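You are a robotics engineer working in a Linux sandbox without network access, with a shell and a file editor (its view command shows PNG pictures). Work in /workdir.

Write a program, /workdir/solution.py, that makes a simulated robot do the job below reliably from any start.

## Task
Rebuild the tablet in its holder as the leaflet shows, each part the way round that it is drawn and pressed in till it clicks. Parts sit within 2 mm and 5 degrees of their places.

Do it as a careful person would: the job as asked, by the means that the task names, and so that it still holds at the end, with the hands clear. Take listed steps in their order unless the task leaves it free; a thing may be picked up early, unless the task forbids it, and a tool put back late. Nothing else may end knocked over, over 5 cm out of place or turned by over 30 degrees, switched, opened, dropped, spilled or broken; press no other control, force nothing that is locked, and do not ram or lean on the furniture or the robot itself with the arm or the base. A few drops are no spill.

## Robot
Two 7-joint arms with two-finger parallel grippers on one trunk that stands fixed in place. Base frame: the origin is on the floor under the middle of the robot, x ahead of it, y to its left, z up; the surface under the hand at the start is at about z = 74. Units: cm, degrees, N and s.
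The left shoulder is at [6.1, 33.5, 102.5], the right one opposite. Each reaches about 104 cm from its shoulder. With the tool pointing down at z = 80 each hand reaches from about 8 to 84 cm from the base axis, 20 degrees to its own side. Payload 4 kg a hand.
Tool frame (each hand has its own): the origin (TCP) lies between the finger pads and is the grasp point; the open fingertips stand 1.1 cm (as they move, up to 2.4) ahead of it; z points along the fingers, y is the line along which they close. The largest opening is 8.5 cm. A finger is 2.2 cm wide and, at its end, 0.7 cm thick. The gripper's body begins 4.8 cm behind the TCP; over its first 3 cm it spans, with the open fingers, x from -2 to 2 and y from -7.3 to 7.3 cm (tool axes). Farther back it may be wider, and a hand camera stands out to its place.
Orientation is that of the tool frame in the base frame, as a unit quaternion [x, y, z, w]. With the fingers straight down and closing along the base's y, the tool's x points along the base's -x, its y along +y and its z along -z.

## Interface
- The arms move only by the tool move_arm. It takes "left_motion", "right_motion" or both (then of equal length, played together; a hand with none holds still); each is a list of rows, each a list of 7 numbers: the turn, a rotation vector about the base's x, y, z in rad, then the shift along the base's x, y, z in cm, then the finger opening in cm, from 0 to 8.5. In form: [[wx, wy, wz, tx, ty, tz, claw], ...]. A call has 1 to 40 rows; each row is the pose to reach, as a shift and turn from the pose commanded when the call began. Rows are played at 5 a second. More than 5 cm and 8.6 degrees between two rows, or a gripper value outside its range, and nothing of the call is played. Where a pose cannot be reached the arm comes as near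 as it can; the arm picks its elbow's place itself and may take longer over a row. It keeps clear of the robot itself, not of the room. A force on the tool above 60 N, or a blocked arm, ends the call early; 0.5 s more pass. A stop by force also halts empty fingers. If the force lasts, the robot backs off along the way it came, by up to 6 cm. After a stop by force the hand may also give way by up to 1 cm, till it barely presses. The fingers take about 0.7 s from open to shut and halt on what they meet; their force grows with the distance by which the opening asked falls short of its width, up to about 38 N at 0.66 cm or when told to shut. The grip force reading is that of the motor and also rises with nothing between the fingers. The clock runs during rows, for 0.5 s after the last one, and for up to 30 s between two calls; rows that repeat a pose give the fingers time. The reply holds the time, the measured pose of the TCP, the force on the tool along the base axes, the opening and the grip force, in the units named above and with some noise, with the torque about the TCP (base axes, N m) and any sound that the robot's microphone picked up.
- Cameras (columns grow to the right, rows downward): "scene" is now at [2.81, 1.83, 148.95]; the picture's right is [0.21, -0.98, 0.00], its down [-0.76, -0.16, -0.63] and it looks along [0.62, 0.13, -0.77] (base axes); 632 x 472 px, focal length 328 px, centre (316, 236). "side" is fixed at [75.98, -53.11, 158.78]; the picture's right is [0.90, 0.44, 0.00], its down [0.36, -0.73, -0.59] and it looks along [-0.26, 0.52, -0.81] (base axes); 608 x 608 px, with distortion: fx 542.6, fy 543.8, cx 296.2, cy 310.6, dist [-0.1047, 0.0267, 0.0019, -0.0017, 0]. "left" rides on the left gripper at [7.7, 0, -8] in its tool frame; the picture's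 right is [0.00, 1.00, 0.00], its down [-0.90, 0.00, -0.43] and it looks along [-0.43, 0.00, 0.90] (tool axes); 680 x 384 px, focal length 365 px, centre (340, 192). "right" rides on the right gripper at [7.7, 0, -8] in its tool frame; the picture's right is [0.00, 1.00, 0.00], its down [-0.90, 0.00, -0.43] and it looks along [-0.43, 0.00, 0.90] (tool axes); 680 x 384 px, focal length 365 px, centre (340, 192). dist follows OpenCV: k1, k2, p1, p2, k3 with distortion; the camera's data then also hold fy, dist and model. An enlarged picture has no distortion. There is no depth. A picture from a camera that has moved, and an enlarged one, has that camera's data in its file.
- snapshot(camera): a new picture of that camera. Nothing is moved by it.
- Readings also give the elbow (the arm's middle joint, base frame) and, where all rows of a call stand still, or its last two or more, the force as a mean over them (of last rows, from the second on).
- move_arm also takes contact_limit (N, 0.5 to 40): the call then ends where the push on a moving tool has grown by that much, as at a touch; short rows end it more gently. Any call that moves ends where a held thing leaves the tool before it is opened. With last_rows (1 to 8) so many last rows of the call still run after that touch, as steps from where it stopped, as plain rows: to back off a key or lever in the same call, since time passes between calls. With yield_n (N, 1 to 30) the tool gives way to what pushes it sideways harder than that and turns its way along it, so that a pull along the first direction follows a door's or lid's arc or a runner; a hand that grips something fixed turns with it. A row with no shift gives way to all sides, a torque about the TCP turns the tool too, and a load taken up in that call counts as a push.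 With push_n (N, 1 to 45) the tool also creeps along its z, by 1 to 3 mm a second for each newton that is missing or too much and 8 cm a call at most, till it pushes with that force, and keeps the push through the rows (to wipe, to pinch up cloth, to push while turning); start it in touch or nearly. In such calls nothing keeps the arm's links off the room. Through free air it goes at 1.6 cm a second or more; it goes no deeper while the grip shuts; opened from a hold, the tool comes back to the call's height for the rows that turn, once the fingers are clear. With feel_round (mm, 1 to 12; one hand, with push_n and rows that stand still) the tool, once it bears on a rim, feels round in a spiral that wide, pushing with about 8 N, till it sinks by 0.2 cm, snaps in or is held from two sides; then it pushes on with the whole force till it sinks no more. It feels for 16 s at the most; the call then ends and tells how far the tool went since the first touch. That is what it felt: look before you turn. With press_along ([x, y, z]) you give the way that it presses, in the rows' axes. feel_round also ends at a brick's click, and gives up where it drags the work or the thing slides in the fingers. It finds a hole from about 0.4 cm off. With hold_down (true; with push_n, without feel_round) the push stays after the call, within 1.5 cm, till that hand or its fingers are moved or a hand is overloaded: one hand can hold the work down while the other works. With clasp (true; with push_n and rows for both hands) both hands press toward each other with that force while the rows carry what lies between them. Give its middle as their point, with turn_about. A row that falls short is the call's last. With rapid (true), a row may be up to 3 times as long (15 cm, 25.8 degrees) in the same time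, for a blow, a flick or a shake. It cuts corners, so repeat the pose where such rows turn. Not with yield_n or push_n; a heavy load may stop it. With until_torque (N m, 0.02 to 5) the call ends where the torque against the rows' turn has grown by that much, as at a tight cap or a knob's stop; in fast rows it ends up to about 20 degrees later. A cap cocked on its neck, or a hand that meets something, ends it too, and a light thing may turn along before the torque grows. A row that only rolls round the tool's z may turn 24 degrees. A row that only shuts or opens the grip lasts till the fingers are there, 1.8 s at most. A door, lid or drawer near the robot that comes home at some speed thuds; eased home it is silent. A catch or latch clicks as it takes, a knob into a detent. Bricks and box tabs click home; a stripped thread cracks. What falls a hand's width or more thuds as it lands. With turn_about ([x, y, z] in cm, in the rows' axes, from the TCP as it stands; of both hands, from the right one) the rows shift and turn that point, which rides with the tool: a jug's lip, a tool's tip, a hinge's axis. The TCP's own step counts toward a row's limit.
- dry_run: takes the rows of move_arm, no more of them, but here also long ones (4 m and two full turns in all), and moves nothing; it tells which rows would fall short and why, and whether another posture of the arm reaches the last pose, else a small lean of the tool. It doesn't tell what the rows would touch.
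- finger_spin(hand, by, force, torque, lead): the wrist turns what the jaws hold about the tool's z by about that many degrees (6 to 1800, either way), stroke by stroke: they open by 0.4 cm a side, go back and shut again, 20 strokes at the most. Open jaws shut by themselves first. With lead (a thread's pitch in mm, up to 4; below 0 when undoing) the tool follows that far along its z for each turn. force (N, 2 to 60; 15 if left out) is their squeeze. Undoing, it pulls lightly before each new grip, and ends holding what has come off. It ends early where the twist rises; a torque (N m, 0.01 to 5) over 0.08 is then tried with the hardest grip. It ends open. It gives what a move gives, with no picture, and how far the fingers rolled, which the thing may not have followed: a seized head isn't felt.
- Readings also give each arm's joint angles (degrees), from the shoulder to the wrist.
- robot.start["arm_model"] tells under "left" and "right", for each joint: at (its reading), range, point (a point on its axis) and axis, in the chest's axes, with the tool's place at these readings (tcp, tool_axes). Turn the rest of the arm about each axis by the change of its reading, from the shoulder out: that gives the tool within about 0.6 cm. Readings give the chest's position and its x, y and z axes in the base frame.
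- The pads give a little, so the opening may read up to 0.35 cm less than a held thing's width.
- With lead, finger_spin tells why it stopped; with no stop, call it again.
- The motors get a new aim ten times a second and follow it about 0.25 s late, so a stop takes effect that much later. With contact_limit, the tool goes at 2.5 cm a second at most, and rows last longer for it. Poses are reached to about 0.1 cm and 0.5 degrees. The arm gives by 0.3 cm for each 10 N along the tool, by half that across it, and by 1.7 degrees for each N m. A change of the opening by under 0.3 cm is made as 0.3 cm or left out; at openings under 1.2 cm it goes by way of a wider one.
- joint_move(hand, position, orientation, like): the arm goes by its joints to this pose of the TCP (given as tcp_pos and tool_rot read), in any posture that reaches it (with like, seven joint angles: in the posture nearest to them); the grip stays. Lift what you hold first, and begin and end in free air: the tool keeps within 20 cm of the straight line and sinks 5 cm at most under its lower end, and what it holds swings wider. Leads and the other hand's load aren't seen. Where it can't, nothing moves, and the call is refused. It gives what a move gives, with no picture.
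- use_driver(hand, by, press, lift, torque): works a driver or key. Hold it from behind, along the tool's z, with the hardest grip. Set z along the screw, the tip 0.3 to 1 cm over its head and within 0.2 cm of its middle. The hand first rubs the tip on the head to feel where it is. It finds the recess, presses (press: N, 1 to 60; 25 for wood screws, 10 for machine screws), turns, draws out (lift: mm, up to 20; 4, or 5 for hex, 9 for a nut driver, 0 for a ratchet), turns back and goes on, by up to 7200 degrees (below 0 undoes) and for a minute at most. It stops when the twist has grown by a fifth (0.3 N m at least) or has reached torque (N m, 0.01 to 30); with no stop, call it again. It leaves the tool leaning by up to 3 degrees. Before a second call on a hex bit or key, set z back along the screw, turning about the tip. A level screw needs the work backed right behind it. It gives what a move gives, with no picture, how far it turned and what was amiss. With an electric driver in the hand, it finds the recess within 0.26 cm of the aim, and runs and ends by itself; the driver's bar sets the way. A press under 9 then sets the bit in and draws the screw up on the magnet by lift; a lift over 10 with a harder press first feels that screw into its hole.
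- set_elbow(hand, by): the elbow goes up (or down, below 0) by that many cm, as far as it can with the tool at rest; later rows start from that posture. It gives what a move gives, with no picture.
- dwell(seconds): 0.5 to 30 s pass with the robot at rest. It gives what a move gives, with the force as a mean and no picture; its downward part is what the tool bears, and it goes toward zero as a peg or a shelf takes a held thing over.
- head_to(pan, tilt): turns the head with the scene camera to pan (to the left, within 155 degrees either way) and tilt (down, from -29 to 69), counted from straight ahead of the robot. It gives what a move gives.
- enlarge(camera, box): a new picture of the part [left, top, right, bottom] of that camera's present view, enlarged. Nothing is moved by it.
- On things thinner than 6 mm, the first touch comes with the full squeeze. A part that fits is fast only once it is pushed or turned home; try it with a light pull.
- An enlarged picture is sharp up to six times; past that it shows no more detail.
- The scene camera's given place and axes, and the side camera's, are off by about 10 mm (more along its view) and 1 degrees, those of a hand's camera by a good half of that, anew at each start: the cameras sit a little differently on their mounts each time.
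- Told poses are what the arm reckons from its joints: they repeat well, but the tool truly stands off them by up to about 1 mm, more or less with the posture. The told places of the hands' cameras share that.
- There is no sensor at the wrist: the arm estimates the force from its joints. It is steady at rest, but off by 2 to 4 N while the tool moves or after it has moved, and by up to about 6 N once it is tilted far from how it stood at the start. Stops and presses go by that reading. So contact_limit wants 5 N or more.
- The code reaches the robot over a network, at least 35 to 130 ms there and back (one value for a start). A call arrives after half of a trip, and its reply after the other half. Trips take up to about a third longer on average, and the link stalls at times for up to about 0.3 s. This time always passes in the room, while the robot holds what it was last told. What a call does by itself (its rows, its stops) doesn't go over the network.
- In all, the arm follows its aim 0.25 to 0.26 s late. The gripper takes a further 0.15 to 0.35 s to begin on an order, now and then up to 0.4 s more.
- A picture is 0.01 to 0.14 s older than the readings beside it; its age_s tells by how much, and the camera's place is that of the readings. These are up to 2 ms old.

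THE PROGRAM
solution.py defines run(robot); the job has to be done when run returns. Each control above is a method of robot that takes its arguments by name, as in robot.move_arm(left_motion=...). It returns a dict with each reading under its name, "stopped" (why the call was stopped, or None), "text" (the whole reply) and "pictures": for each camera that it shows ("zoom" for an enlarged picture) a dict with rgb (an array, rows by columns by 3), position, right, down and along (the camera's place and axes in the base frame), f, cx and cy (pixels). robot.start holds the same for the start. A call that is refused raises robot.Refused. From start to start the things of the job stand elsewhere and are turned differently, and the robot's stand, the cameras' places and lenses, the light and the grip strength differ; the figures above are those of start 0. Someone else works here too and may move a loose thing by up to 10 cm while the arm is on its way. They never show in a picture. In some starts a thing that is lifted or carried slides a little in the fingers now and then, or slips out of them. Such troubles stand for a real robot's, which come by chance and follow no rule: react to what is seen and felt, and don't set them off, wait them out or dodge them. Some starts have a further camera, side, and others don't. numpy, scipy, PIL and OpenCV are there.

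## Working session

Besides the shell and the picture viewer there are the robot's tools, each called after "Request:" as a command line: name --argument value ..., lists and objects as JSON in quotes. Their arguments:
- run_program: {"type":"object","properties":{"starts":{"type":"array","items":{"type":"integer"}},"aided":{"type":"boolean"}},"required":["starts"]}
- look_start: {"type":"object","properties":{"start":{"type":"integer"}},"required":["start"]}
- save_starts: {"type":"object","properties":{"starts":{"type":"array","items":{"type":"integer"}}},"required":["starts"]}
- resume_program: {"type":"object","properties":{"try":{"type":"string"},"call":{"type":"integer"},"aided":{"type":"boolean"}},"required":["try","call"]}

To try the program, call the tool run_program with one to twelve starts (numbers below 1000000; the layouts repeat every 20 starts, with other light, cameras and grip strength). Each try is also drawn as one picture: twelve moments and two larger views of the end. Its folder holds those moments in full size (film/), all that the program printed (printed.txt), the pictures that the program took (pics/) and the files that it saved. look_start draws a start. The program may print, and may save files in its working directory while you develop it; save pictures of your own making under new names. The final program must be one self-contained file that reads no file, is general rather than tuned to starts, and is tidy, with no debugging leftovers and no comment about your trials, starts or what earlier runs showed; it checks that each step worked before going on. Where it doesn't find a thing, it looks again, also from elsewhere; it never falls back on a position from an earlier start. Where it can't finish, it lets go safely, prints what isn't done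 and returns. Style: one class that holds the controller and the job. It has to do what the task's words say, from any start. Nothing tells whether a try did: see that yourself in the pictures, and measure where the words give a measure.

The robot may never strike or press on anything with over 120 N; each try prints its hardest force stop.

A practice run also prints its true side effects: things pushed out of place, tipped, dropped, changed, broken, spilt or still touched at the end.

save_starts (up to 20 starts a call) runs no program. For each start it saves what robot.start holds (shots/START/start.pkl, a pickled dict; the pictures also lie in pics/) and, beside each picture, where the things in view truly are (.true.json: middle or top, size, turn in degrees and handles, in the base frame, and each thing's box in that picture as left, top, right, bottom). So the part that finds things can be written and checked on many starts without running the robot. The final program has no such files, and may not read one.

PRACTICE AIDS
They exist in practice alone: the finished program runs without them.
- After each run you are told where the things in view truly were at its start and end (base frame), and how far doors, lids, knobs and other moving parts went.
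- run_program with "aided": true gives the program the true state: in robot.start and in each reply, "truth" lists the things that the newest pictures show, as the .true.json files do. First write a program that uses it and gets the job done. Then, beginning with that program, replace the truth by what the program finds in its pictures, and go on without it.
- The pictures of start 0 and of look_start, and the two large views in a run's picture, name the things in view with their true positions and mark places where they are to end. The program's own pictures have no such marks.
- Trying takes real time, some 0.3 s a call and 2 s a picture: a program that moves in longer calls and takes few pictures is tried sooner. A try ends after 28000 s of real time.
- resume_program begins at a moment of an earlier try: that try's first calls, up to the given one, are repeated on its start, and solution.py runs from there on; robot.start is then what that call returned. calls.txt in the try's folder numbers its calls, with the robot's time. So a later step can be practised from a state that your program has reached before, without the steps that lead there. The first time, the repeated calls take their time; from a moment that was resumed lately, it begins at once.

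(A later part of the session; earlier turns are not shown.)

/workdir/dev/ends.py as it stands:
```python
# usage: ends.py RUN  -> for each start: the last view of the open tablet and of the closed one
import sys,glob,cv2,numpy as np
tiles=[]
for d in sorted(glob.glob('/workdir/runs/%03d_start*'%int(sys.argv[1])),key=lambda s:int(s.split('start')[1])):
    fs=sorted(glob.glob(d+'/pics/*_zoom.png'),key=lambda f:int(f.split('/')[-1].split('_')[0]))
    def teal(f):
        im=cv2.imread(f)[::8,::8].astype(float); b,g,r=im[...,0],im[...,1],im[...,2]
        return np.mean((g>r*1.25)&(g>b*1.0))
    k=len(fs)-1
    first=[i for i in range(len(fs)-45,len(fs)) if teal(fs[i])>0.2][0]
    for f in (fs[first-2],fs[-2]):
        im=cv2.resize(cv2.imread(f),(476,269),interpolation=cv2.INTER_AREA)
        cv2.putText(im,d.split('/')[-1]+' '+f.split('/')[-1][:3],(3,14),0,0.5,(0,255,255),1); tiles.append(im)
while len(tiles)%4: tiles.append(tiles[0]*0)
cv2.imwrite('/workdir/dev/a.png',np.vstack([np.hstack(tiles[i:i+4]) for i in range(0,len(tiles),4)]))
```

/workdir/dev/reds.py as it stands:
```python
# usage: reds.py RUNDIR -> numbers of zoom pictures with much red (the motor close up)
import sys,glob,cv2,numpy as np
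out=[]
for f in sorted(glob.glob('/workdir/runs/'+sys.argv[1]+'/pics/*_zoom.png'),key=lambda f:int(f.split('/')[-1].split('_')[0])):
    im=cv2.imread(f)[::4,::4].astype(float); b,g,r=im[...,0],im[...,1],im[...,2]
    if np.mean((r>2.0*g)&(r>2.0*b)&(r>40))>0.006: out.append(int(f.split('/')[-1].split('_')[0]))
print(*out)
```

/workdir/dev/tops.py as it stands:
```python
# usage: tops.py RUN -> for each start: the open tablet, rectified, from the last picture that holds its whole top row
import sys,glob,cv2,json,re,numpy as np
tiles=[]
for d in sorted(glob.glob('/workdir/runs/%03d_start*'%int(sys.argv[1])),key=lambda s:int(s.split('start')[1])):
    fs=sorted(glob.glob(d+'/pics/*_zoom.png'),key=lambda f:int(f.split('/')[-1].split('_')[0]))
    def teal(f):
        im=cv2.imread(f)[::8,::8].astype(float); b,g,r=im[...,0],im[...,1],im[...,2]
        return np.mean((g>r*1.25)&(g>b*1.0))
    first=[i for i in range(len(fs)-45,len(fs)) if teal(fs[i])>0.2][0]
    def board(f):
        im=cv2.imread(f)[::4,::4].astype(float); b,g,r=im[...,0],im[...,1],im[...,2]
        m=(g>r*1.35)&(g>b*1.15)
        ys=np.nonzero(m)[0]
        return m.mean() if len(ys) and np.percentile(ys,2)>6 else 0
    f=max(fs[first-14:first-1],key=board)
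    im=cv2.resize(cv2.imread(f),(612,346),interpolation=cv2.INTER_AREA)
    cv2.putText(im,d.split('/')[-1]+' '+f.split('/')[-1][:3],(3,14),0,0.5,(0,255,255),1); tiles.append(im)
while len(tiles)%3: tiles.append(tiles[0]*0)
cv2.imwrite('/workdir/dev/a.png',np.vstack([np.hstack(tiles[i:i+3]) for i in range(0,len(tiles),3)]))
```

View /workdir/dev/a.png

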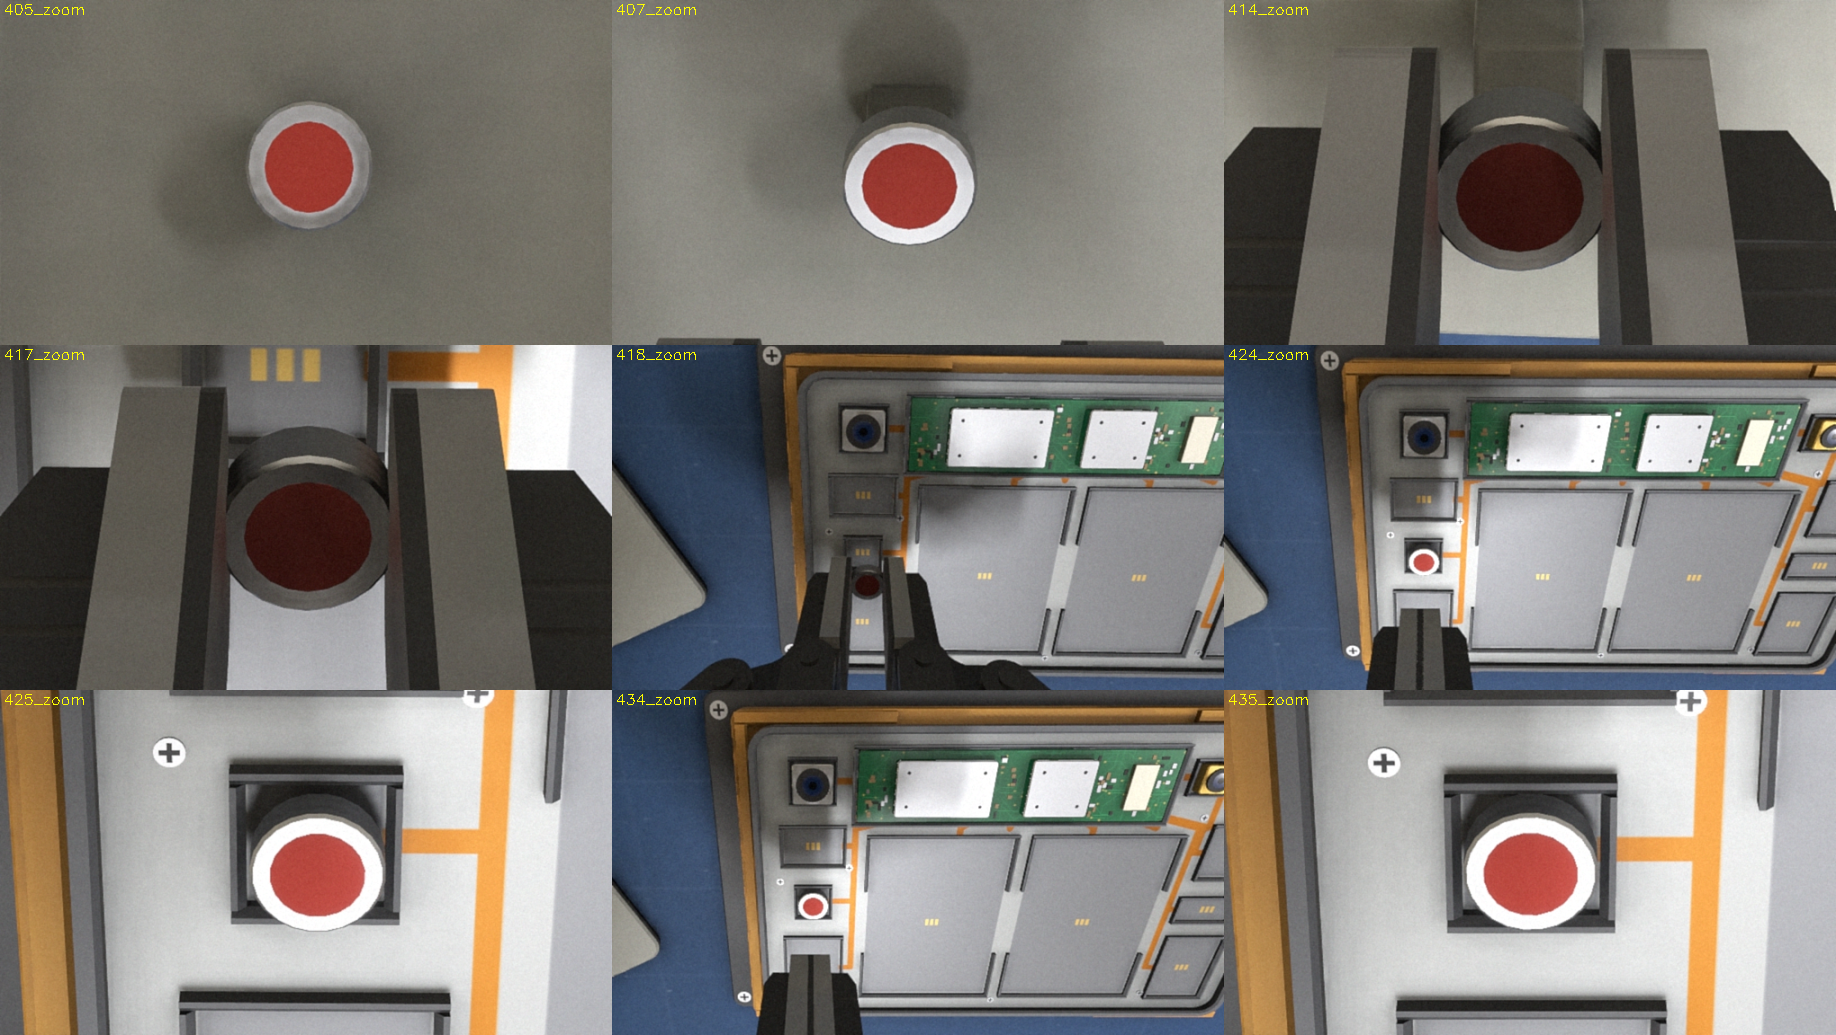

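Request:
run_program --starts '[202,204,206,208,210,211,213,215,217,219]' --aided false

```text
start 202: the program ran to its end; ended at 992 s after 734 calls; force stops 0; side effects: none; picture: runs/074_start202/film.png
truly, at the start (base frame, cm): main board middle [60.8, 27.7, 75.7], turned -87.0 degrees; large camera middle [58.1, -18.1, 75.8], turned -100.0 degrees; small camera middle [51.1, -28.5, 75.8], turned -100.0 degrees; card reader middle [56.0, -34.8, 75.7], turned -4.0 degrees; vibration motor middle [46.3, -22.3, 75.7], turned -96.0 degrees; headphone socket middle [52.6, -17.4, 75.8], turned -95.0 degrees; charging board middle [45.6, -27.8, 75.7], turned -96.0 degrees; antenna module middle [57.4, -23.7, 75.7], turned -8.0 degrees; loudspeaker middle [47.0, -16.7, 75.8], turned -96.0 degrees; loudspeaker middle [44.9, -33.4, 75.8], turned -94.0 degrees; tablet battery middle [52.0, 32.1, 75.7], turned -86.0 degrees; tablet battery middle [52.4, 22.5, 75.7], turned -86.0 degrees; wide shield middle [56.7, -29.3, 75.7], turned -7.0 degrees; small shield middle [50.4, -34.1, 75.7], turned -100.0 degrees; back cover middle [82.1, -26.8, 77.0], turned -102.0 degrees; camera window middle [51.9, -23.0, 75.7], turned -100.0 degrees
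truly, at the end (base frame, cm): main board middle [64.2, 2.8, 76.2], turned -90.0 degrees; large camera middle [64.4, 10.0, 76.3], turned -91.0 degrees; small camera middle [64.5, -4.0, 76.2], turned -90.0 degrees; card reader middle [61.9, 10.0, 76.2], turned -90.0 degrees; vibration motor middle [59.5, 10.0, 76.2], turned -89.0 degrees; headphone socket middle [64.5, -6.4, 76.2], turned -91.0 degrees; charging board middle [61.6, -6.2, 76.2], turned -90.0 degrees; antenna module middle [59.1, -6.0, 76.2], turned -90.0 degrees; loudspeaker middle [56.2, -6.0, 76.3], turned -91.0 degrees; loudspeaker middle [56.2, 10.0, 76.3], turned -90.0 degrees; tablet battery middle [58.5, -1.1, 76.2], turned -90.0 degrees; tablet battery middle [58.5, 5.1, 76.2], turned -90.0 degrees; wide shield middle [64.2, 5.4, 76.3], turned -90.0 degrees; small shield middle [64.2, 1.4, 76.3], turned -90.0 degrees; back cover middle [60.0, 2.0, 76.6], turned -90.0 degrees; camera window middle [64.4, 10.0, 77.0], turned -91.0 degrees
The tablet is rebuilt.

start 204: the program ran to its end; ended at 941 s after 718 calls; force stops 0; side effects: none; picture: runs/074_start204/film.png
truly, at the start (base frame, cm): main board middle [67.8, 30.0, 75.7], turned -75.0 degrees; large camera middle [50.1, -20.5, 75.8], turned -62.0 degrees; small camera middle [51.1, -33.0, 75.8], turned -62.0 degrees; card reader middle [58.8, -34.9, 75.7], turned 34.0 degrees; vibration motor middle [43.4, -31.1, 75.7], turned -57.0 degrees; headphone socket middle [45.3, -23.4, 75.8], turned -56.0 degrees; charging board middle [46.3, -35.8, 75.7], turned -57.0 degrees; antenna module middle [53.0, -25.3, 75.7], turned 31.0 degrees; loudspeaker middle [40.5, -26.3, 75.8], turned -58.0 degrees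; loudspeaker middle [49.2, -40.6, 75.8], turned -56.0 degrees; tablet battery middle [58.2, 32.3, 75.7], turned -74.0 degrees; tablet battery middle [60.7, 23.1, 75.7], turned -73.0 degrees; wide shield middle [55.9, -30.1, 75.7], turned 32.0 degrees; small shield middle [54.0, -37.8, 75.7], turned -62.0 degrees; back cover middle [77.6, -30.0, 77.0], turned -116.0 degrees; camera window middle [48.2, -28.2, 75.7], turned -61.0 degrees
truly, at the end (base frame, cm): main board middle [64.2, -2.2, 76.2], turned -90.0 degrees; large camera middle [64.4, 5.0, 76.3], turned -90.0 degrees; small camera middle [64.5, -9.0, 76.2], turned -90.0 degrees; card reader middle [61.9, 5.0, 76.2], turned -90.0 degrees; vibration motor middle [59.5, 5.0, 76.2], turned -91.0 degrees; headphone socket middle [64.5, -11.4, 76.2], turned -90.0 degrees; charging board middle [61.6, -11.2, 76.2], turned -90.0 degrees; antenna module middle [59.1, -11.0, 76.2], turned -90.0 degrees; loudspeaker middle [56.2, -11.0, 76.3], turned -90.0 degrees; loudspeaker middle [56.2, 5.0, 76.3], turned -90.0 degrees; tablet battery middle [58.5, -6.1, 76.2], turned -90.0 degrees; tablet battery middle [58.5, 0.1, 76.2], turned -90.0 degrees; wide shield middle [64.2, 0.4, 76.3], turned -90.0 degrees; small shield middle [64.2, -3.6, 76.3], turned -91.0 degrees; back cover middle [60.0, -3.0, 76.6], turned -90.0 degrees; camera window middle [64.4, 5.0, 77.0], turned -90.0 degrees
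The tablet is rebuilt.

start 206: the program ran to its end; ended at 1477 s after 1003 calls; force stops 0; side effects: none; picture: runs/074_start206/film.png
truly, at the start (base frame, cm): main board middle [77.4, 39.7, 75.7], turned -81.0 degrees; large camera middle [73.0, -11.7, 75.8], turned -125.0 degrees; small camera middle [62.2, -18.2, 75.8], turned -126.0 degrees; card reader middle [63.9, -25.9, 75.7], turned -29.0 degrees; vibration motor middle [60.5, -10.5, 75.7], turned -121.0 degrees; headphone socket middle [68.2, -8.7, 75.8], turned -120.0 degrees; charging board middle [57.5, -15.2, 75.7], turned -121.0 degrees; antenna module middle [70.0, -16.5, 75.7], turned -33.0 degrees; loudspeaker middle [63.5, -5.7, 75.8], turned -122.0 degrees; loudspeaker middle [54.5, -19.9, 75.8], turned -119.0 degrees; tablet battery middle [68.2, 43.1, 75.7], turned -80.0 degrees; tablet battery middle [69.6, 33.6, 75.7], turned -80.0 degrees; wide shield middle [67.0, -21.2, 75.7], turned -32.0 degrees; small shield middle [59.2, -22.9, 75.7], turned -125.0 degrees; back cover middle [96.5, -13.5, 77.0], turned -114.0 degrees; camera window middle [65.2, -13.5, 75.7], turned -125.0 degrees
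truly, at the end (base frame, cm): main board middle [74.2, 12.8, 76.2], turned -90.0 degrees; large camera middle [74.4, 20.0, 76.3], turned 180.0 degrees; small camera middle [74.5, 6.0, 76.2], turned -91.0 degrees; card reader middle [71.9, 20.0, 76.2], turned -91.0 degrees; vibration motor middle [69.5, 20.0, 76.2], turned -102.0 degrees; headphone socket middle [74.5, 3.6, 76.2], turned -90.0 degrees; charging board middle [71.6, 3.8, 76.2], turned -91.0 degrees; antenna module middle [69.1, 4.0, 76.2], turned -91.0 degrees; loudspeaker middle [66.2, 4.0, 76.3], turned -90.0 degrees; loudspeaker middle [66.2, 20.0, 76.3], turned -90.0 degrees; tablet battery middle [68.5, 8.9, 76.2], turned -90.0 degrees; tablet battery middle [68.5, 15.1, 76.2], turned -90.0 degrees; wide shield middle [74.2, 15.4, 76.3], turned -90.0 degrees; small shield middle [74.2, 11.4, 76.3], turned -90.0 degrees; back cover middle [70.0, 12.0, 76.6], turned -90.0 degrees; camera window middle [74.4, 20.0, 77.0], turned -90.0 degrees
wide shield: the right arm stopped: stopped in row 9 (right hand): the held thing left the tool; the commanded pose is now the measured one
large camera: the right arm stopped: stopped in row 11 (right hand): the held thing left the tool; the commanded pose is now the measured one
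large camera: it had to be turned over
vibration motor: the left arm stopped: stopped in row 10 (left hand): the held thing left the tool; the commanded pose is now the measured one
vibration motor: the left arm stopped: stopped in row 3 (left hand): the held thing left the tool; the commanded pose is now the measured one
battery: the left arm stopped: stopped in row 9 (left hand): the held thing left the tool; the commanded pose is now the measured one
The tablet is rebuilt.

start 208: the program ran to its end; ended at 1026 s after 757 calls; force stops 0; side effects: none; picture: runs/074_start208/film.png
truly, at the start (base frame, cm): main board middle [73.4, 26.0, 75.7], turned -88.0 degrees; large camera middle [63.3, -27.5, 75.8], turned -109.0 degrees; small camera middle [54.8, -36.7, 75.8], turned -109.0 degrees; card reader middle [58.6, -43.7, 75.7], turned -13.0 degrees; vibration motor middle [50.9, -29.8, 75.7], turned -104.0 degrees; headphone socket middle [57.9, -26.0, 75.8], turned -104.0 degrees; charging board middle [49.4, -35.2, 75.7], turned -105.0 degrees; antenna module middle [61.7, -32.9, 75.7], turned -17.0 degrees; loudspeaker middle [52.5, -24.4, 75.8], turned -105.0 degrees; loudspeaker middle [47.8, -40.5, 75.8], turned -103.0 degrees; tablet battery middle [64.6, 30.5, 75.7], turned -87.0 degrees; tablet battery middle [64.9, 21.0, 75.7], turned -86.0 degrees; wide shield middle [60.2, -38.3, 75.7], turned -15.0 degrees; small shield middle [53.2, -42.1, 75.7], turned -109.0 degrees; back cover middle [80.7, -30.1, 77.0], turned -102.0 degrees; camera window middle [56.3, -31.3, 75.7], turned -109.0 degrees
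truly, at the end (base frame, cm): main board middle [64.2, -2.2, 76.2], turned -90.0 degrees; large camera middle [64.4, 5.0, 76.3], turned -91.0 degrees; small camera middle [64.5, -9.0, 76.2], turned -91.0 degrees; card reader middle [61.9, 5.0, 76.2], turned -89.0 degrees; vibration motor middle [59.5, 5.0, 76.2], turned -91.0 degrees; headphone socket middle [64.5, -11.4, 76.2], turned -90.0 degrees; charging board middle [61.6, -11.2, 76.2], turned -88.0 degrees; antenna module middle [59.1, -11.0, 76.2], turned -91.0 degrees; loudspeaker middle [56.2, -11.0, 76.3], turned -90.0 degrees; loudspeaker middle [56.2, 5.0, 76.3], turned -91.0 degrees; tablet battery middle [58.5, -6.1, 76.2], turned -90.0 degrees; tablet battery middle [58.5, 0.1, 76.2], turned -90.0 degrees; wide shield middle [64.2, 0.4, 76.3], turned -90.0 degrees; small shield middle [64.2, -3.6, 76.3], turned -89.0 degrees; back cover middle [60.0, -3.0, 76.6], turned -90.0 degrees; camera window middle [64.4, 5.0, 77.0], turned -90.0 degrees
The tablet is rebuilt.

start 210: the program ran to its end; ended at 1087 s after 777 calls; force stops 0; side effects: none; picture: runs/074_start210/film.png
truly, at the start (base frame, cm): main board middle [73.3, 40.0, 75.7], turned -84.0 degrees; large camera middle [60.0, -6.9, 75.8], turned -70.0 degrees; small camera middle [59.1, -19.4, 75.8], turned -71.0 degrees; card reader middle [66.4, -22.5, 75.7], turned 25.0 degrees; vibration motor middle [51.8, -16.3, 75.7], turned -66.0 degrees; headphone socket middle [54.9, -9.0, 75.8], turned -65.0 degrees; charging board middle [53.9, -21.5, 75.7], turned -66.0 degrees; antenna module middle [62.2, -12.1, 75.7], turned 22.0 degrees; loudspeaker middle [49.7, -11.1, 75.8], turned -67.0 degrees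; loudspeaker middle [56.0, -26.7, 75.8], turned -65.0 degrees; tablet battery middle [64.2, 43.9, 75.7], turned -83.0 degrees; tablet battery middle [65.2, 34.4, 75.7], turned -83.0 degrees; wide shield middle [64.3, -17.3, 75.7], turned 23.0 degrees; small shield middle [61.2, -24.6, 75.7], turned -71.0 degrees; back cover middle [83.3, -9.5, 77.0], turned -85.0 degrees; camera window middle [57.0, -14.2, 75.7], turned -70.0 degrees
truly, at the end (base frame, cm): main board middle [64.2, 12.8, 76.2], turned -90.0 degrees; large camera middle [64.4, 20.0, 76.3], turned -90.0 degrees; small camera middle [64.5, 6.0, 76.2], turned -89.0 degrees; card reader middle [61.9, 20.0, 76.2], turned -90.0 degrees; vibration motor middle [59.5, 20.0, 76.2], turned -91.0 degrees; headphone socket middle [64.5, 3.6, 76.2], turned -91.0 degrees; charging board middle [61.6, 3.8, 76.2], turned -90.0 degrees; antenna module middle [59.1, 4.0, 76.2], turned -90.0 degrees; loudspeaker middle [56.2, 4.0, 76.3], turned -89.0 degrees; loudspeaker middle [56.2, 20.0, 76.3], turned -90.0 degrees; tablet battery middle [58.5, 8.9, 76.2], turned -90.0 degrees; tablet battery middle [58.5, 15.1, 76.2], turned -90.0 degrees; wide shield middle [64.2, 15.4, 76.3], turned -90.0 degrees; small shield middle [64.2, 11.4, 76.3], turned -90.0 degrees; back cover middle [60.0, 12.0, 76.6], turned -90.0 degrees; camera window middle [64.4, 20.0, 77.0], turned -90.0 degrees
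antenna: a place is out of reach
The tablet is rebuilt.

start 211: the program ran to its end; ended at 1213 s after 876 calls; force stops 0; side effects: none; picture: runs/074_start211/film.png
truly, at the start (base frame, cm): main board middle [64.4, 24.6, 75.7], turned -105.0 degrees; large camera middle [67.7, -22.2, 75.8], turned -93.0 degrees; small camera middle [62.0, -33.4, 75.8], turned -94.0 degrees; card reader middle [67.5, -39.0, 75.7], turned 3.0 degrees; vibration motor middle [56.4, -27.7, 75.7], turned -89.0 degrees; headphone socket middle [62.1, -22.2, 75.8], turned -88.0 degrees; charging board middle [56.4, -33.3, 75.7], turned -89.0 degrees; antenna module middle [67.6, -27.8, 75.7], turned -1.0 degrees; loudspeaker middle [56.5, -22.1, 75.8], turned -90.0 degrees; loudspeaker middle [56.3, -38.9, 75.8], turned -87.0 degrees; tablet battery middle [57.4, 31.5, 75.7], turned -104.0 degrees; tablet battery middle [54.9, 22.3, 75.7], turned -104.0 degrees; wide shield middle [67.6, -33.4, 75.7], turned 0.0 degrees; small shield middle [61.9, -39.0, 75.7], turned -94.0 degrees; back cover middle [81.3, -29.4, 77.0], turned -100.0 degrees; camera window middle [62.0, -27.8, 75.7], turned -93.0 degrees
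truly, at the end (base frame, cm): main board middle [64.2, -2.2, 76.2], turned -90.0 degrees; large camera middle [64.4, 5.0, 76.3], turned -89.0 degrees; small camera middle [64.5, -9.0, 76.2], turned -89.0 degrees; card reader middle [61.9, 5.0, 76.2], turned -90.0 degrees; vibration motor middle [59.5, 5.0, 76.2], turned -91.0 degrees; headphone socket middle [64.5, -11.4, 76.2], turned -89.0 degrees; charging board middle [61.6, -11.2, 76.2], turned -90.0 degrees; antenna module middle [59.1, -11.0, 76.2], turned -89.0 degrees; loudspeaker middle [56.2, -11.0, 76.3], turned -90.0 degrees; loudspeaker middle [56.2, 5.0, 76.3], turned -90.0 degrees; tablet battery middle [58.5, 0.1, 76.2], turned -90.0 degrees; wide shield middle [64.2, 0.4, 76.3], turned -90.0 degrees; small shield middle [64.2, -3.6, 76.3], turned -89.0 degrees; back cover middle [60.0, -3.0, 76.6], turned -90.0 degrees; camera window middle [64.4, 5.0, 77.0], turned -89.0 degrees; stand plate middle [57.8, -3.0, 77.0], turned -90.0 degrees
small shield: it does not click in
battery: the left arm stopped: stopped in row 6 (left hand): the held thing left the tool; the commanded pose is now the measured one
white plate: the left arm stopped: stopped in row 8 (left hand): the held thing left the tool; the commanded pose is now the measured one
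The tablet is rebuilt.

start 213: the program ran to its end; ended at 1161 s after 815 calls; force stops 0; side effects: none; picture: runs/074_start213/film.png
truly, at the start (base frame, cm): main board middle [78.6, 41.5, 75.7], turned -62.0 degrees; large camera middle [71.8, -17.2, 75.8], turned -114.0 degrees; small camera middle [62.6, -25.7, 75.8], turned -114.0 degrees; card reader middle [65.8, -32.9, 75.7], turned -18.0 degrees; vibration motor middle [59.4, -18.5, 75.7], turned -109.0 degrees; headphone socket middle [66.6, -15.2, 75.8], turned -108.0 degrees; charging board middle [57.4, -23.7, 75.7], turned -109.0 degrees; antenna module middle [69.8, -22.5, 75.7], turned -21.0 degrees; loudspeaker middle [61.4, -13.2, 75.8], turned -110.0 degrees; loudspeaker middle [55.4, -28.9, 75.8], turned -108.0 degrees; tablet battery middle [68.7, 41.8, 75.7], turned -61.0 degrees; tablet battery middle [73.2, 33.3, 75.7], turned -61.0 degrees; wide shield middle [67.8, -27.7, 75.7], turned -20.0 degrees; small shield middle [60.6, -30.9, 75.7], turned -114.0 degrees; back cover middle [91.7, -22.3, 77.0], turned -75.0 degrees; camera window middle [64.6, -20.5, 75.7], turned -113.0 degrees
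truly, at the end (base frame, cm): main board middle [74.2, 7.8, 76.2], turned -90.0 degrees; large camera middle [74.4, 15.0, 76.3], turned -90.0 degrees; small camera middle [74.5, 1.0, 76.2], turned -90.0 degrees; card reader middle [71.9, 15.0, 76.2], turned -90.0 degrees; vibration motor middle [69.5, 15.0, 76.2], turned -90.0 degrees; headphone socket middle [74.5, -1.4, 76.2], turned -89.0 degrees; charging board middle [71.6, -1.2, 76.2], turned -90.0 degrees; antenna module middle [69.1, -1.0, 76.2], turned -90.0 degrees; loudspeaker middle [66.2, -1.0, 76.3], turned -90.0 degrees; loudspeaker middle [66.2, 15.0, 76.3], turned -89.0 degrees; tablet battery middle [68.5, 3.9, 76.2], turned -90.0 degrees; tablet battery middle [68.5, 10.1, 76.2], turned -90.0 degrees; wide shield middle [74.2, 10.4, 76.3], turned -90.0 degrees; small shield middle [74.2, 6.4, 76.3], turned -90.0 degrees; back cover middle [70.0, 7.0, 76.6], turned -90.0 degrees; camera window middle [74.4, 15.0, 77.0], turned -90.0 degrees
The tablet is rebuilt.

start 215: the program ran to its end; ended at 1031 s after 743 calls; force stops 0; side effects: none; picture: runs/074_start215/film.png
truly, at the start (base frame, cm): main board middle [78.3, 28.2, 75.7], turned -93.0 degrees; large camera middle [59.5, -22.3, 75.8], turned -92.0 degrees; small camera middle [54.1, -33.6, 75.8], turned -92.0 degrees; card reader middle [59.8, -39.1, 75.7], turned 4.0 degrees; vibration motor middle [48.4, -28.1, 75.7], turned -87.0 degrees; headphone socket middle [53.9, -22.4, 75.8], turned -86.0 degrees; charging board middle [48.5, -33.7, 75.7], turned -87.0 degrees; antenna module middle [59.6, -27.9, 75.7], turned 1.0 degrees; loudspeaker middle [48.3, -22.5, 75.8], turned -88.0 degrees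; loudspeaker middle [48.6, -39.3, 75.8], turned -86.0 degrees; tablet battery middle [70.0, 33.5, 75.7], turned -92.0 degrees; tablet battery middle [69.4, 23.9, 75.7], turned -92.0 degrees; wide shield middle [59.7, -33.5, 75.7], turned 2.0 degrees; small shield middle [54.2, -39.2, 75.7], turned -92.0 degrees; back cover middle [83.5, -34.7, 77.0], turned -63.0 degrees; camera window middle [54.0, -28.0, 75.7], turned -91.0 degrees
truly, at the end (base frame, cm): main board middle [69.2, -2.2, 76.2], turned -90.0 degrees; large camera middle [69.4, 5.0, 76.3], turned -90.0 degrees; small camera middle [69.5, -9.0, 76.2], turned -90.0 degrees; card reader middle [66.9, 5.0, 76.2], turned -91.0 degrees; vibration motor middle [64.5, 5.0, 76.2], turned -80.0 degrees; headphone socket middle [69.5, -11.4, 76.2], turned -90.0 degrees; charging board middle [66.6, -11.2, 76.2], turned -89.0 degrees; antenna module middle [64.1, -11.0, 76.2], turned -90.0 degrees; loudspeaker middle [61.2, -11.0, 76.3], turned -90.0 degrees; loudspeaker middle [61.2, 5.0, 76.3], turned -90.0 degrees; tablet battery middle [63.5, -6.1, 76.2], turned -90.0 degrees; tablet battery middle [63.5, 0.1, 76.2], turned -90.0 degrees; wide shield middle [69.2, 0.4, 76.3], turned -90.0 degrees; small shield middle [69.2, -3.6, 76.3], turned -90.0 degrees; back cover middle [65.0, -3.0, 76.6], turned -90.0 degrees; camera window middle [69.4, 5.1, 77.0], turned -89.0 degrees
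The tablet is rebuilt.

start 217: the program ran to its end; ended at 1116 s after 814 calls; force stops 0; side effects: none; picture: runs/074_start217/film.png
truly, at the start (base frame, cm): main board middle [63.4, 33.2, 75.7], turned -102.0 degrees; large camera middle [65.9, -15.3, 75.8], turned -126.0 degrees; small camera middle [55.1, -21.6, 75.8], turned -126.0 degrees; card reader middle [56.7, -29.3, 75.7], turned -30.0 degrees; vibration motor middle [53.4, -13.9, 75.7], turned -121.0 degrees; headphone socket middle [61.2, -12.2, 75.8], turned -120.0 degrees; charging board middle [50.4, -18.5, 75.7], turned -121.0 degrees; antenna module middle [62.8, -20.0, 75.7], turned -34.0 degrees; loudspeaker middle [56.5, -9.2, 75.8], turned -122.0 degrees; loudspeaker middle [47.3, -23.2, 75.8], turned -120.0 degrees; tablet battery middle [56.1, 39.8, 75.7], turned -101.0 degrees; tablet battery middle [54.0, 30.4, 75.7], turned -101.0 degrees; wide shield middle [59.8, -24.6, 75.7], turned -32.0 degrees; small shield middle [52.0, -26.3, 75.7], turned -126.0 degrees; back cover middle [79.1, -18.5, 77.0], turned -92.0 degrees; camera window middle [58.1, -16.9, 75.7], turned -126.0 degrees
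truly, at the end (base frame, cm): main board middle [69.2, 7.8, 76.2], turned -90.0 degrees; large camera middle [69.4, 15.0, 76.3], turned -90.0 degrees; small camera middle [69.5, 1.0, 76.2], turned -90.0 degrees; card reader middle [66.9, 15.0, 76.2], turned -90.0 degrees; vibration motor middle [64.5, 15.0, 76.2], turned -91.0 degrees; headphone socket middle [69.5, -1.4, 76.2], turned -91.0 degrees; charging board middle [66.6, -1.2, 76.2], turned -89.0 degrees; antenna module middle [64.1, -1.0, 76.2], turned -90.0 degrees; loudspeaker middle [61.2, -1.0, 76.3], turned -90.0 degrees; loudspeaker middle [61.2, 15.0, 76.3], turned -90.0 degrees; tablet battery middle [63.5, 3.9, 76.2], turned -90.0 degrees; tablet battery middle [63.5, 10.1, 76.2], turned -90.0 degrees; wide shield middle [69.2, 10.4, 76.3], turned -90.0 degrees; small shield middle [69.2, 6.4, 76.3], turned -90.0 degrees; back cover middle [65.0, 7.0, 76.6], turned -90.0 degrees; camera window middle [69.4, 15.0, 77.0], turned -90.0 degrees
white plate: the left arm stopped: stopped in row 6 (left hand): the held thing left the tool; the commanded pose is now the measured one
The tablet is rebuilt.

start 219: the program ran to its end; ended at 1099 s after 803 calls; force stops 0; side effects: none; picture: runs/074_start219/film.png
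truly, at the start (base frame, cm): main board middle [65.3, 39.6, 75.7], turned -63.0 degrees; large camera middle [60.6, -13.7, 75.8], turned -90.0 degrees; small camera middle [55.7, -25.2, 75.8], turned -90.0 degrees; card reader middle [61.6, -30.5, 75.7], turned 6.0 degrees; vibration motor middle [49.8, -19.9, 75.7], turned -85.0 degrees; headphone socket middle [55.0, -14.0, 75.8], turned -84.0 degrees; charging board middle [50.1, -25.5, 75.7], turned -85.0 degrees; antenna module middle [60.9, -19.3, 75.7], turned 3.0 degrees; loudspeaker middle [49.5, -14.3, 75.8], turned -86.0 degrees; loudspeaker middle [50.4, -31.1, 75.8], turned -84.0 degrees; tablet battery middle [55.4, 40.0, 75.7], turned -62.0 degrees; tablet battery middle [59.7, 31.5, 75.7], turned -62.0 degrees; wide shield middle [61.3, -24.9, 75.7], turned 4.0 degrees; small shield middle [56.0, -30.8, 75.7], turned -90.0 degrees; back cover middle [84.3, -13.9, 77.0], turned -73.0 degrees; camera window middle [55.4, -19.6, 75.7], turned -89.0 degrees
truly, at the end (base frame, cm): main board middle [64.2, 7.8, 76.2], turned -90.0 degrees; large camera middle [64.4, 15.0, 76.3], turned -89.0 degrees; card reader middle [61.9, 15.0, 76.2], turned -89.0 degrees; headphone socket middle [64.5, -1.4, 76.2], turned -90.0 degrees; charging board middle [61.6, -1.2, 76.2], turned -89.0 degrees; antenna module middle [59.1, -1.0, 76.2], turned -89.0 degrees; loudspeaker middle [56.2, 15.0, 76.3], turned -89.0 degrees; loudspeaker middle [56.2, -1.0, 76.3], turned -89.0 degrees; tablet battery middle [58.5, 3.9, 76.2], turned -90.0 degrees; tablet battery middle [58.5, 10.1, 76.2], turned -90.0 degrees; wide shield middle [64.2, 10.4, 76.3], turned -89.0 degrees; back cover middle [60.0, 7.0, 76.6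], turned -90.0 degrees; camera window middle [64.4, 15.0, 77.0], turned -89.0 degrees; stand plate middle [57.8, 7.0, 77.0], turned -89.0 degrees; parts board middle [57.9, 35.9, 74.7], turned -63.0 degrees; parts board middle [55.5, -22.4, 74.9], turned -87.0 degrees
card reader: the left arm stopped: stopped in row 10 (left hand): the held thing left the tool; the commanded pose is now the measured one
The tablet is rebuilt.
```

```bash
cd /workdir; python3 dev/reds.py 074_start215; python3 dev/ends.py 074 && cp dev/a.png dev/ends074.png; python3 dev/tops.py 074 && cp dev/a.png dev/tops074.png; sed -n 1020,1330p solution.py
```

```text
296 298 305 308 317 326 346

    def sight(self, hand, thing, pose, margin=1.0, depth=0.0):
        """Looks at a part that should lie near a pose, within `depth` of its height. Gives picture, pose and match."""
        view = self.look(hand, thing, pose, margin)
        spread = [1, 1, 0.15, 0.7, 0.4, 3] if thing is COVER else [1, 1, depth, 0, 0, 10]
        fits = [fit_upright(view, thing, pose, 0.8 * margin, spread)]
        if fits[0][1] < thing.likeness:
            radius = margin + 1 + 0.3 * thing.half.max()
            view = self.look(hand, thing, pose, radius + 0.5)
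            for _, guess in search([view], thing.shapes, pose[:3, 3], radius, thing.span)[:3]:
                turned = (yaw_of(guess) - yaw_of(pose) + thing.span / 2) % thing.span - thing.span / 2
                guess = levelled(shift(*guess[:3, 3]) @ turn(z=yaw_of(pose) + turned))
                fits.append(fit_upright(view, thing, guess, 0.4, spread))
                if abs(turned) < 50:
                    break
        seen, match = best_of(fits)
        if match < 0.75 * thing.likeness:
            raise Setback("it does not lie where it should")
        if abs(yaw_of(inverse(pose) @ seen)) > 55 or turned_round(view, thing, seen, match):
            raise Setback("it lies the wrong way round")
        return view, seen, match

    def measure(self, hand, thing, pose, over):
        """A lying part's exact pose, from two pictures; the hand ends `over` it."""
        views, rays = [], []
        for stand in (self.beside(hand, over), over):
            self.travel(hand, stand)
            view, pose, _ = self.sight(hand, thing, pose, depth=0.3)
            views.append(view)
            rays.append((pose[:3, 3] - view.pose[:3, 3], view.pose[:3, 3]))
        (first, start), (second, end) = rays
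        pose[:3, 3] = end + np.linalg.lstsq(np.c_[second, -first], start - end, rcond=None)[0][0] * second
        pose, match = fit(views, thing.edges, pose, 0.15, [0.3, 0.3, 0.3, 0, 0, 2])
        if match < 0.6 or not TABLE - 0.3 < pose[2, 3] + thing.foot - hand.floor < 2:
            raise Setback("it does not lie flat where it was seen")
        for height in hand.floor + np.array([PEDESTAL, MAT, TABLE]):
            if abs(pose[2, 3] - height) < 0.15:
                pose = at_height(views[-1], pose, (pose[2, 3] + height) / 2)
        return pose

    def free_spot(self, hand):
        """A bare spot of the table before the tablet that both hands reach."""
        spots = [self.poses[TABLET.name] @ shift(u, v, TABLE) for u in (-4, 0, 4) for v in (-12, -16)]
        view, costs = self.view_from_above(hand, spots[2][:3, 3], 28), []
        for spot in spots:
            colours = sample(softened(view, spot[:3, 3], 0.2), project(view, carry_points(spot, floor_grid((3, 3), 3))))
            far = max(self.stretch(each, shift(z=HOVER + 2.5) @ spot @ DOWN) for each in self.hands)
            costs.append(abs(colours - np.median(colours, axis=(0, 1))).max() + 10 * max(0, abs(far - 66) - 4))
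        return spots[np.argmin(costs)]

    # ------------------------------------------------------------ handling parts

    def plan(self, thing, pose, goal, steepest, axes, aside=np.eye(4)):
        """The hand and grip that take a part from its pose to the goal with the least lean, or None."""
        plans = []
        low = thing.low if abs(pose[2, 3] - self.holder[2, 3] - PEDESTAL) < 0.4 else min(-0.06, thing.low + 0.2)
        for hand, axis, flip, lean, roll in itertools.product(
                self.hands, axes, (0, 180), range(-steepest, steepest + 1, 2), (0, -3, 3, -6, 6)):
            grip, width = grip_on(thing, axis, flip, lean, low - 0.003 * abs(lean), roll)
            ends = [shift(z=HOVER) @ end @ aside @ grip for end in (pose, goal)]
            stretch = max(self.stretch(hand, end) for end in ends)
            if stretch <= FULL_REACH and all(self.reaches(hand, end, FULL_REACH) for end in ends):
                wrists = [self.posture(hand, end)[1] for end in ends]
                cost = (max(lean, -2 * lean) + 8 * abs(roll) + 2 * hand.parked + 8 * max(0, stretch - EASY_REACH)
                        + 0.02 * abs(wrists[0] - wrists[1]) + 0.01 * abs(wrists[0] - 180)
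                        + 0.03 * max(0, 30 - min(wrists), max(wrists) - 270))
                plans.append(Record(cost=cost, hand=hand, grip=aside @ grip, width=width))
        return min(plans, key=lambda plan: plan.cost, default=None)

    def approach(self, pose, plan):
        """Takes the open hand to where it will come at a part from."""
        if plan is None:
            raise Setback("it is out of reach")
        over = shift(z=HOVER) @ pose @ plan.grip
        if over[2, 2] > -0.7:
            over = shift(z=2.5) @ pose @ plan.grip @ shift(z=-HOVER)
        self.travel(plan.hand, over, claw=min(8.5, plan.width + 0.8))
        return over

    def grasp(self, thing, pose, plan, slack):
        """Feels down beside a part whose size is known to within `slack`, grips it and lifts it, and it alone."""
        hand, target = plan.hand, pose @ plan.grip
        self.feel(hand, target, 9)
        short, opening = self.tool(hand)[2, 3] - target[2, 3], hand.claw
        if short > thing.height + slack - 0.37:
            raise Setback("there is no room for the fingers")
        self.work.jolted |= self.in_tablet(pose[:3, 3])
        for height in max(0, short - 0.15), short + 0.27:  # the second is clear of the pockets' rims
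            self.move(hand, shift(z=height) @ target, claw=plan.width - slack - 0.05, rest=3)
            if not self.holds(hand) or abs(self.width(hand) - plan.width) > slack:
                break
            before = self.look(hand)
            hand.held = inverse(before.tool) @ pose
            self.move(hand, shift(z=short + 0.9) @ target, pace=0.45)
            if not comes_along(before, self.look(hand), thing, pose, lambda places: self.in_tablet(places, -0.4)):
                return
            self.move(hand, shift(z=height) @ target, pace=0.3)
            self.move(hand, hand.aim, claw=opening, rest=3)
            hand.held = None
        raise Setback("the grip missed it")

    def pick(self, thing, pose, plan):
        """Measures a lying part, grips it, lifts it and notes how it sits in the fingers."""
        over, hand = self.approach(pose, plan), plan.hand
        pose = self.measure(hand, thing, pose, over)
        lifted = shift(z=max(1.2, hand.floor + CARRY - pose[2, 3])) @ pose @ plan.grip
        self.move(hand, lifted, rest=0)
        self.grasp(thing, pose, plan, 0.25)
        hand.held = hand.held @ turn(z=-yaw_of(plan.grip @ hand.held))
        if not self.look_at_held(hand, thing):
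            raise Setback("the grip missed it")
        self.move(hand, lifted, pace=0.7, rest=0)

    def look_at_held(self, hand, thing):
        """Checks that a part is still held, and notes how. Gives whether it could be seen."""
        if not self.holds(hand):
            raise Setback("it slipped out of the fingers")
        view = self.look(hand, thing, self.tool(hand) @ hand.held)
        pose, match = best_of(fit_upright(view, thing, view.tool @ hand.held, reach, [0.2, 0.2, 0, 0, 0, 0.1])
                              for reach in (0.4, 1.0))
        if match > 0.5:
            hand.held = inverse(view.tool) @ pose
        return match > 0.5

    def set_down(self, hand, thing, goal, base=None):
        """Carries a held part over the goal, lowers it and lets go. With a base the goal is a place in that."""
        place = goal if base is None else self.poses[base.name] @ goal
        height = max(hand.floor, place[2, 3]) + CARRY
        self.move(hand, *[levelled(end, height) @ inverse(hand.held) for end in (hand.aim @ hand.held, place)],
                  pace=3.0, rest=2)
        self.look_at_held(hand, thing)
        ground = place[2, 3] + 0.03
        if base is not None:
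            place = self.refresh(hand, base, thing, self.tool(hand) @ hand.held) @ goal
            ground = self.poses[base.name][2, 3] + thing.clear
        target = place @ inverse(hand.held)
        target = shift(z=max(0, ground - lowest(target, self.width(hand)))) @ target
        self.move(hand, shift(z=0.5) @ target, pace=0.5, contact_limit=10)
        self.move(hand, target, pace=0.15)
        self.release(hand)
        return place

    def release(self, hand, opening=0.3):
        """Opens the fingers a little and lifts them."""
        if hand.held is not None:
            self.work.last_seen, hand.held = (hand.aim @ hand.held)[:3, 3], None
        with suppress(Setback):
            self.move(hand, hand.aim, claw=min(8.5, self.width(hand) + opening), rest=3)
        self.lift(hand)

    def bring(self, thing, pose, base, seat):
        """Lays a part in its place, by way of the table if no one grip suits both ends. Gives the hand."""
        goal, axes = shift(z=DETENT) @ seat, thing.across
        place = self.poses[base.name] @ goal
        plan = self.plan(thing, pose, place, 16, axes)
        if cost_of(plan) > (99 if thing is BOARD else 20):
            spot = self.free_spot(self.nearer_hand(pose[:3, 3]))
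            relays = [(self.plan(thing, pose, rest, 30, axes), self.plan(thing, rest, place, 30, axes), rest)
                      for rest in (spot @ turn(z=yaw) for yaw in (0, 70, -70))]
            first, second, rest = min(relays, key=lambda relay: cost_of(*relay[:2]))
            if cost_of(first, second) + 10 < cost_of(plan):
                self.pick(thing, pose, first)
                pose, plan = self.set_down(first.hand, thing, rest), second
        self.pick(thing, pose, plan)
        self.set_down(plan.hand, thing, goal, base)
        return plan.hand

    # ------------------------------------------------------------ parts that have gone astray

    def count_try(self, place):
        """How often the part has been found at this place before."""
        work = self.work
        work.tries = work.tries + 1 if norm((place - work.astray)[:2]) < 0.8 else 0
        work.astray = place
        return work.tries

    def drag(self, top, half, choice):
        """Moves a part towards open ground: drawn by its top or swept along, the best way or one that is next best."""
        tablet, place = self.poses[TABLET.name], top[:3, 3]
        u, v, _ = carry_points(inverse(tablet), place)
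        homeward = tablet[:2, :2] @ ((3.1 * np.sign(u) - u, -1.5 - v) if self.in_tablet(place) else (-u, -14 - v))
        lure = 0.04 * homeward / norm(homeward) + 0.5 * top[:2, 2]

        def cost(way):
            stations = [shift(*far * way) @ levelled(top) for far in (1.3, 2.6)]
            return np.mean([clutter(self.work.before.view, station, half + 0.5) for station in stations]) - lure @ way

        way = sorted((turn(z=angle)[:2, 0] for angle in range(0, 360, 45)), key=cost)[2 * choice % 7]
        hand, spot = self.nearer_hand(place), shift(*place) @ turn(z=yaw_of(tablet))
        flat = tilt_of(self.pressing_pose(hand, spot) @ DOWN) < 1  # flat fingertips may overhang the part
        ahead, sink = 0.7 if flat else min(0.6, 0.7 * half.min()), 0
        if choice % 2 and not self.in_tablet(place) and half.max() < 3:
            ahead, sink = -half.max() - 1.3, 0.3
        self.draw(hand, shift(*ahead * way, -sink) @ spot, shift(*(2.6 - min(0, ahead)) * way), 0, 0.5)

    def grips_by_room(self, lie, lying):
        """The ways to grip a part, as axis and shift from its middle; those with most room for the fingers first."""
        (block, pose), grips = block_round(lie, lying), []
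        for (axis, across), side in itertools.product(zip("uv", np.eye(2)), (0, -1, 1)):
            along = across[::-1]
            aside = shift(*side * along * max(0.75, 0.6 * block.half @ along))
            fingers = [pose @ aside @ shift(*way * across * (block.half + 0.65)) for way in (-1, 1)]
            cost = max(clutter(self.work.before.view, finger, 0.55 * across + 1.1 * along) for finger in fingers)
            cost += max(0, abs(across @ pose[:2, :2].T @ lying[:2, 2]) - 0.35)  # what it leans on is in the way
            if block.half @ across < 3.9:
                grips.append((cost + 0.03 * abs(side) + 0.03 * (axis not in lie.across), axis, aside))
        return [grip[1:] for grip in sorted(grips, key=lambda grip: grip[0])]

    def clear_away(self, block, pose, axis, aside, rests):
        """Takes whatever fills a block to one of some poses on open ground. Gives that pose."""
        plan, rest = min(((self.plan(block, pose, rest, 30, axis, aside), rest) for rest in rests),
                         key=lambda entry: cost_of(entry[0]))
        over, hand = self.approach(pose, plan), plan.hand
        self.grasp(block, pose, plan, 0.55)
        self.move(hand, shift(z=-2) @ over, pace=0.5)
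        return self.set_down(hand, block, rest)

    def turning_spot(self, spot, across):
        """The hand that can lean far over at a spot, its heading there, and how a part has to lie for it."""
        hand = max(self.hands, key=lambda each: norm(spot[:3, 3] - each.shoulder))
        for angle in (25, 15, 5, -5):
            heading = shift(*spot[:3, 3]) @ turn(z=-angle * hand.side)
            if self.stretch(hand, heading @ turn(z=180) @ tips_at(CAMERA_OVER, 2, 0)) > 38:
                break
        return hand, heading, heading @ turn(z=-90 * (across == "u"))

    def turn_over(self, hand, thing, lie, pose, heading):
        """Grips a part that stands on an edge or lies face down, leans the hand far over and lets it topple."""
        across = lie.across[0]
        first, last = (0, CAMERA_OVER) if lie.height > thing.height else (CAMERA_OVER, CAMERA_UNDER)
        grip, width = grip_on(lie, across, 180, first, -0.08)
        to_end = max(0, lie.half["vu".index(across)] - 0.9) * grip[:2, 2]
        self.pick(lie, pose, Record(hand=hand, grip=shift(*-to_end) @ grip, width=width))
        target = heading @ turn(z=180 * (last > 0)) @ tips_at(last, self.width(hand), 0)
        foot = carry_points(target @ hand.held, corners_of(lie, 0))[:, 2].min()
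        target = shift(z=0.1 + max(0, heading[2, 3] - foot)) @ target
        height = max(hand.floor + 5, target[2, 3] + 3)
        self.move(hand, *[shift(z=height - end[2, 3]) @ end for end in (hand.aim, target)], pace=3.0)
        self.feel(hand, target)
        self.release(hand, 1.2)

    def fetch(self, thing, lie, pose, base, seat):
        """Lays a part that has gone astray in its place; tries another way each time. Gives the hand."""
        rounds, tries = divmod(self.count_try(pose[:3, 3]), 3)
        block, upright = block_round(lie, pose)
        grips = self.grips_by_room(lie, pose)
        if tries == 2 or not grips:
            self.drag(pose @ shift(z=lie.height), block.half, rounds)
            raise Setback("it had to be drawn clear")
        axis, aside = grips[(2 * rounds + tries) % len(grips)]
        if lie is not thing:
            hand, heading, rest = self.turning_spot(self.free_spot(self.nearer_hand(pose[:3, 3])), lie.across[0])
            self.clear_away(block, upright, axis, aside, [rest, rest @ turn(z=180)])
            self.turn_over(hand, thing, lie, rest, heading)
            self.work.tries = -1
            raise Setback("it had to be turned over")
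        self.work.stuck = False
        if tilt_of(pose) > 6 or aside[:2, 3].any() or axis not in thing.across:
            if thing is BOARD:  # it is too thin to be taken up again from the table
                place = self.poses[base.name] @ seat
                self.clear_away(block, upright, axis, aside, [place @ shift(z=0.4), place @ shift(0, -5, 0.3)])
                raise Setback("it had to be laid on the tablet")
            spot = self.free_spot(self.nearer_hand(pose[:3, 3]))
            pose = self.clear_away(block, upright, axis, aside, [spot @ turn(z=yaw) for yaw in (0, 70, -70)])
        return self.bring(thing, levelled(pose), base, seat)

    # ------------------------------------------------------------ pressing

    def pressing_pose(self, hand, spot, claw=0.0):
        """The pose in which a hand's fingertips touch a spot; spread ones stand side by side along u."""
        wrist = self.posture(hand, hand.aim)[1]
        poses = [(max(lean, -2 * lean) + 0.02 * abs(self.posture(hand, pose)[1] - wrist), pose)
                 for lean in range(-12, 41, 2) for spin in ((90, 270) if claw > 1 else (0, 90, 180, 270))
                 for pose in [spot @ turn(z=spin) @ tips_at(lean, claw, CORNER if lean == 0 else 0)]
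                 if self.reaches(hand, shift(z=HOVER) @ pose)]
        if not poses:
            raise Setback("a place is out of reach")
        return min(poses, key=lambda entry: entry[0])[1]

    @staticmethod
    def dive(hand, depth):
        """The shift that presses straight down: the arm's give would else push outward."""
        inward = hand.shoulder[:2] - hand.aim[:2, 3]
        return shift(*0.2 * depth * inward / norm(inward), -depth)

    def draw(self, hand, spot, way, claw, depth):
        """Sets the fingertips on what lies at a spot, presses as far as `depth` and draws that along."""
        touch = self.pressing_pose(hand, spot, claw)
        self.travel(hand, shift(z=HOVER) @ touch, claw=claw)
        if not self.feel(hand, self.dive(hand, 0.35) @ touch, 8):
            depth += 0.25
        if depth > 0.35:
            self.move(hand, self.dive(hand, depth - 0.35) @ hand.aim, pace=0.3)
        with suppress(Setback):
            self.move(hand, way @ hand.aim, pace=0.12 + 0.05 * norm(to_vector(inverse(touch) @ way @ touch)[:3]),
                      rest=2, contact_limit=14)
        self.lift(hand)

    def hover(self, hand, thing, pose, aside):
        """Takes a hand over a part or `aside` of it, and so far back that its fingers do not hide the part."""
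        claw = thing.spread * (thing is COVER)
        touch = self.pressing_pose(hand, levelled(pose) @ shift(z=thing.height), claw)
        over = shift(z=HOVER + 2 * (thing is COVER)) @ touch
        corners = carry_points(inverse(over) @ pose, corners_of(thing, 0.3))
        hidden = np.max(1.2 - 0.61 * (corners[:, 2] - 2.5) - corners[:, 0]) * (claw == 0)
        self.travel(hand, self.leaned(hand, over @ shift(-np.clip(hidden, 0, 3), aside), pose[:3, 3]), claw=claw)

    def misfit(self, hand, thing, base, seat, pose, aside=0):
        """Looks at a part near a pose. Gives where it and its place are, how it is off, and if it is face up."""
        self.hover(hand, thing, pose, aside)
        place = (self.poses[base.name] if thing is COVER else self.refresh(hand, base, thing, pose)) @ seat
```

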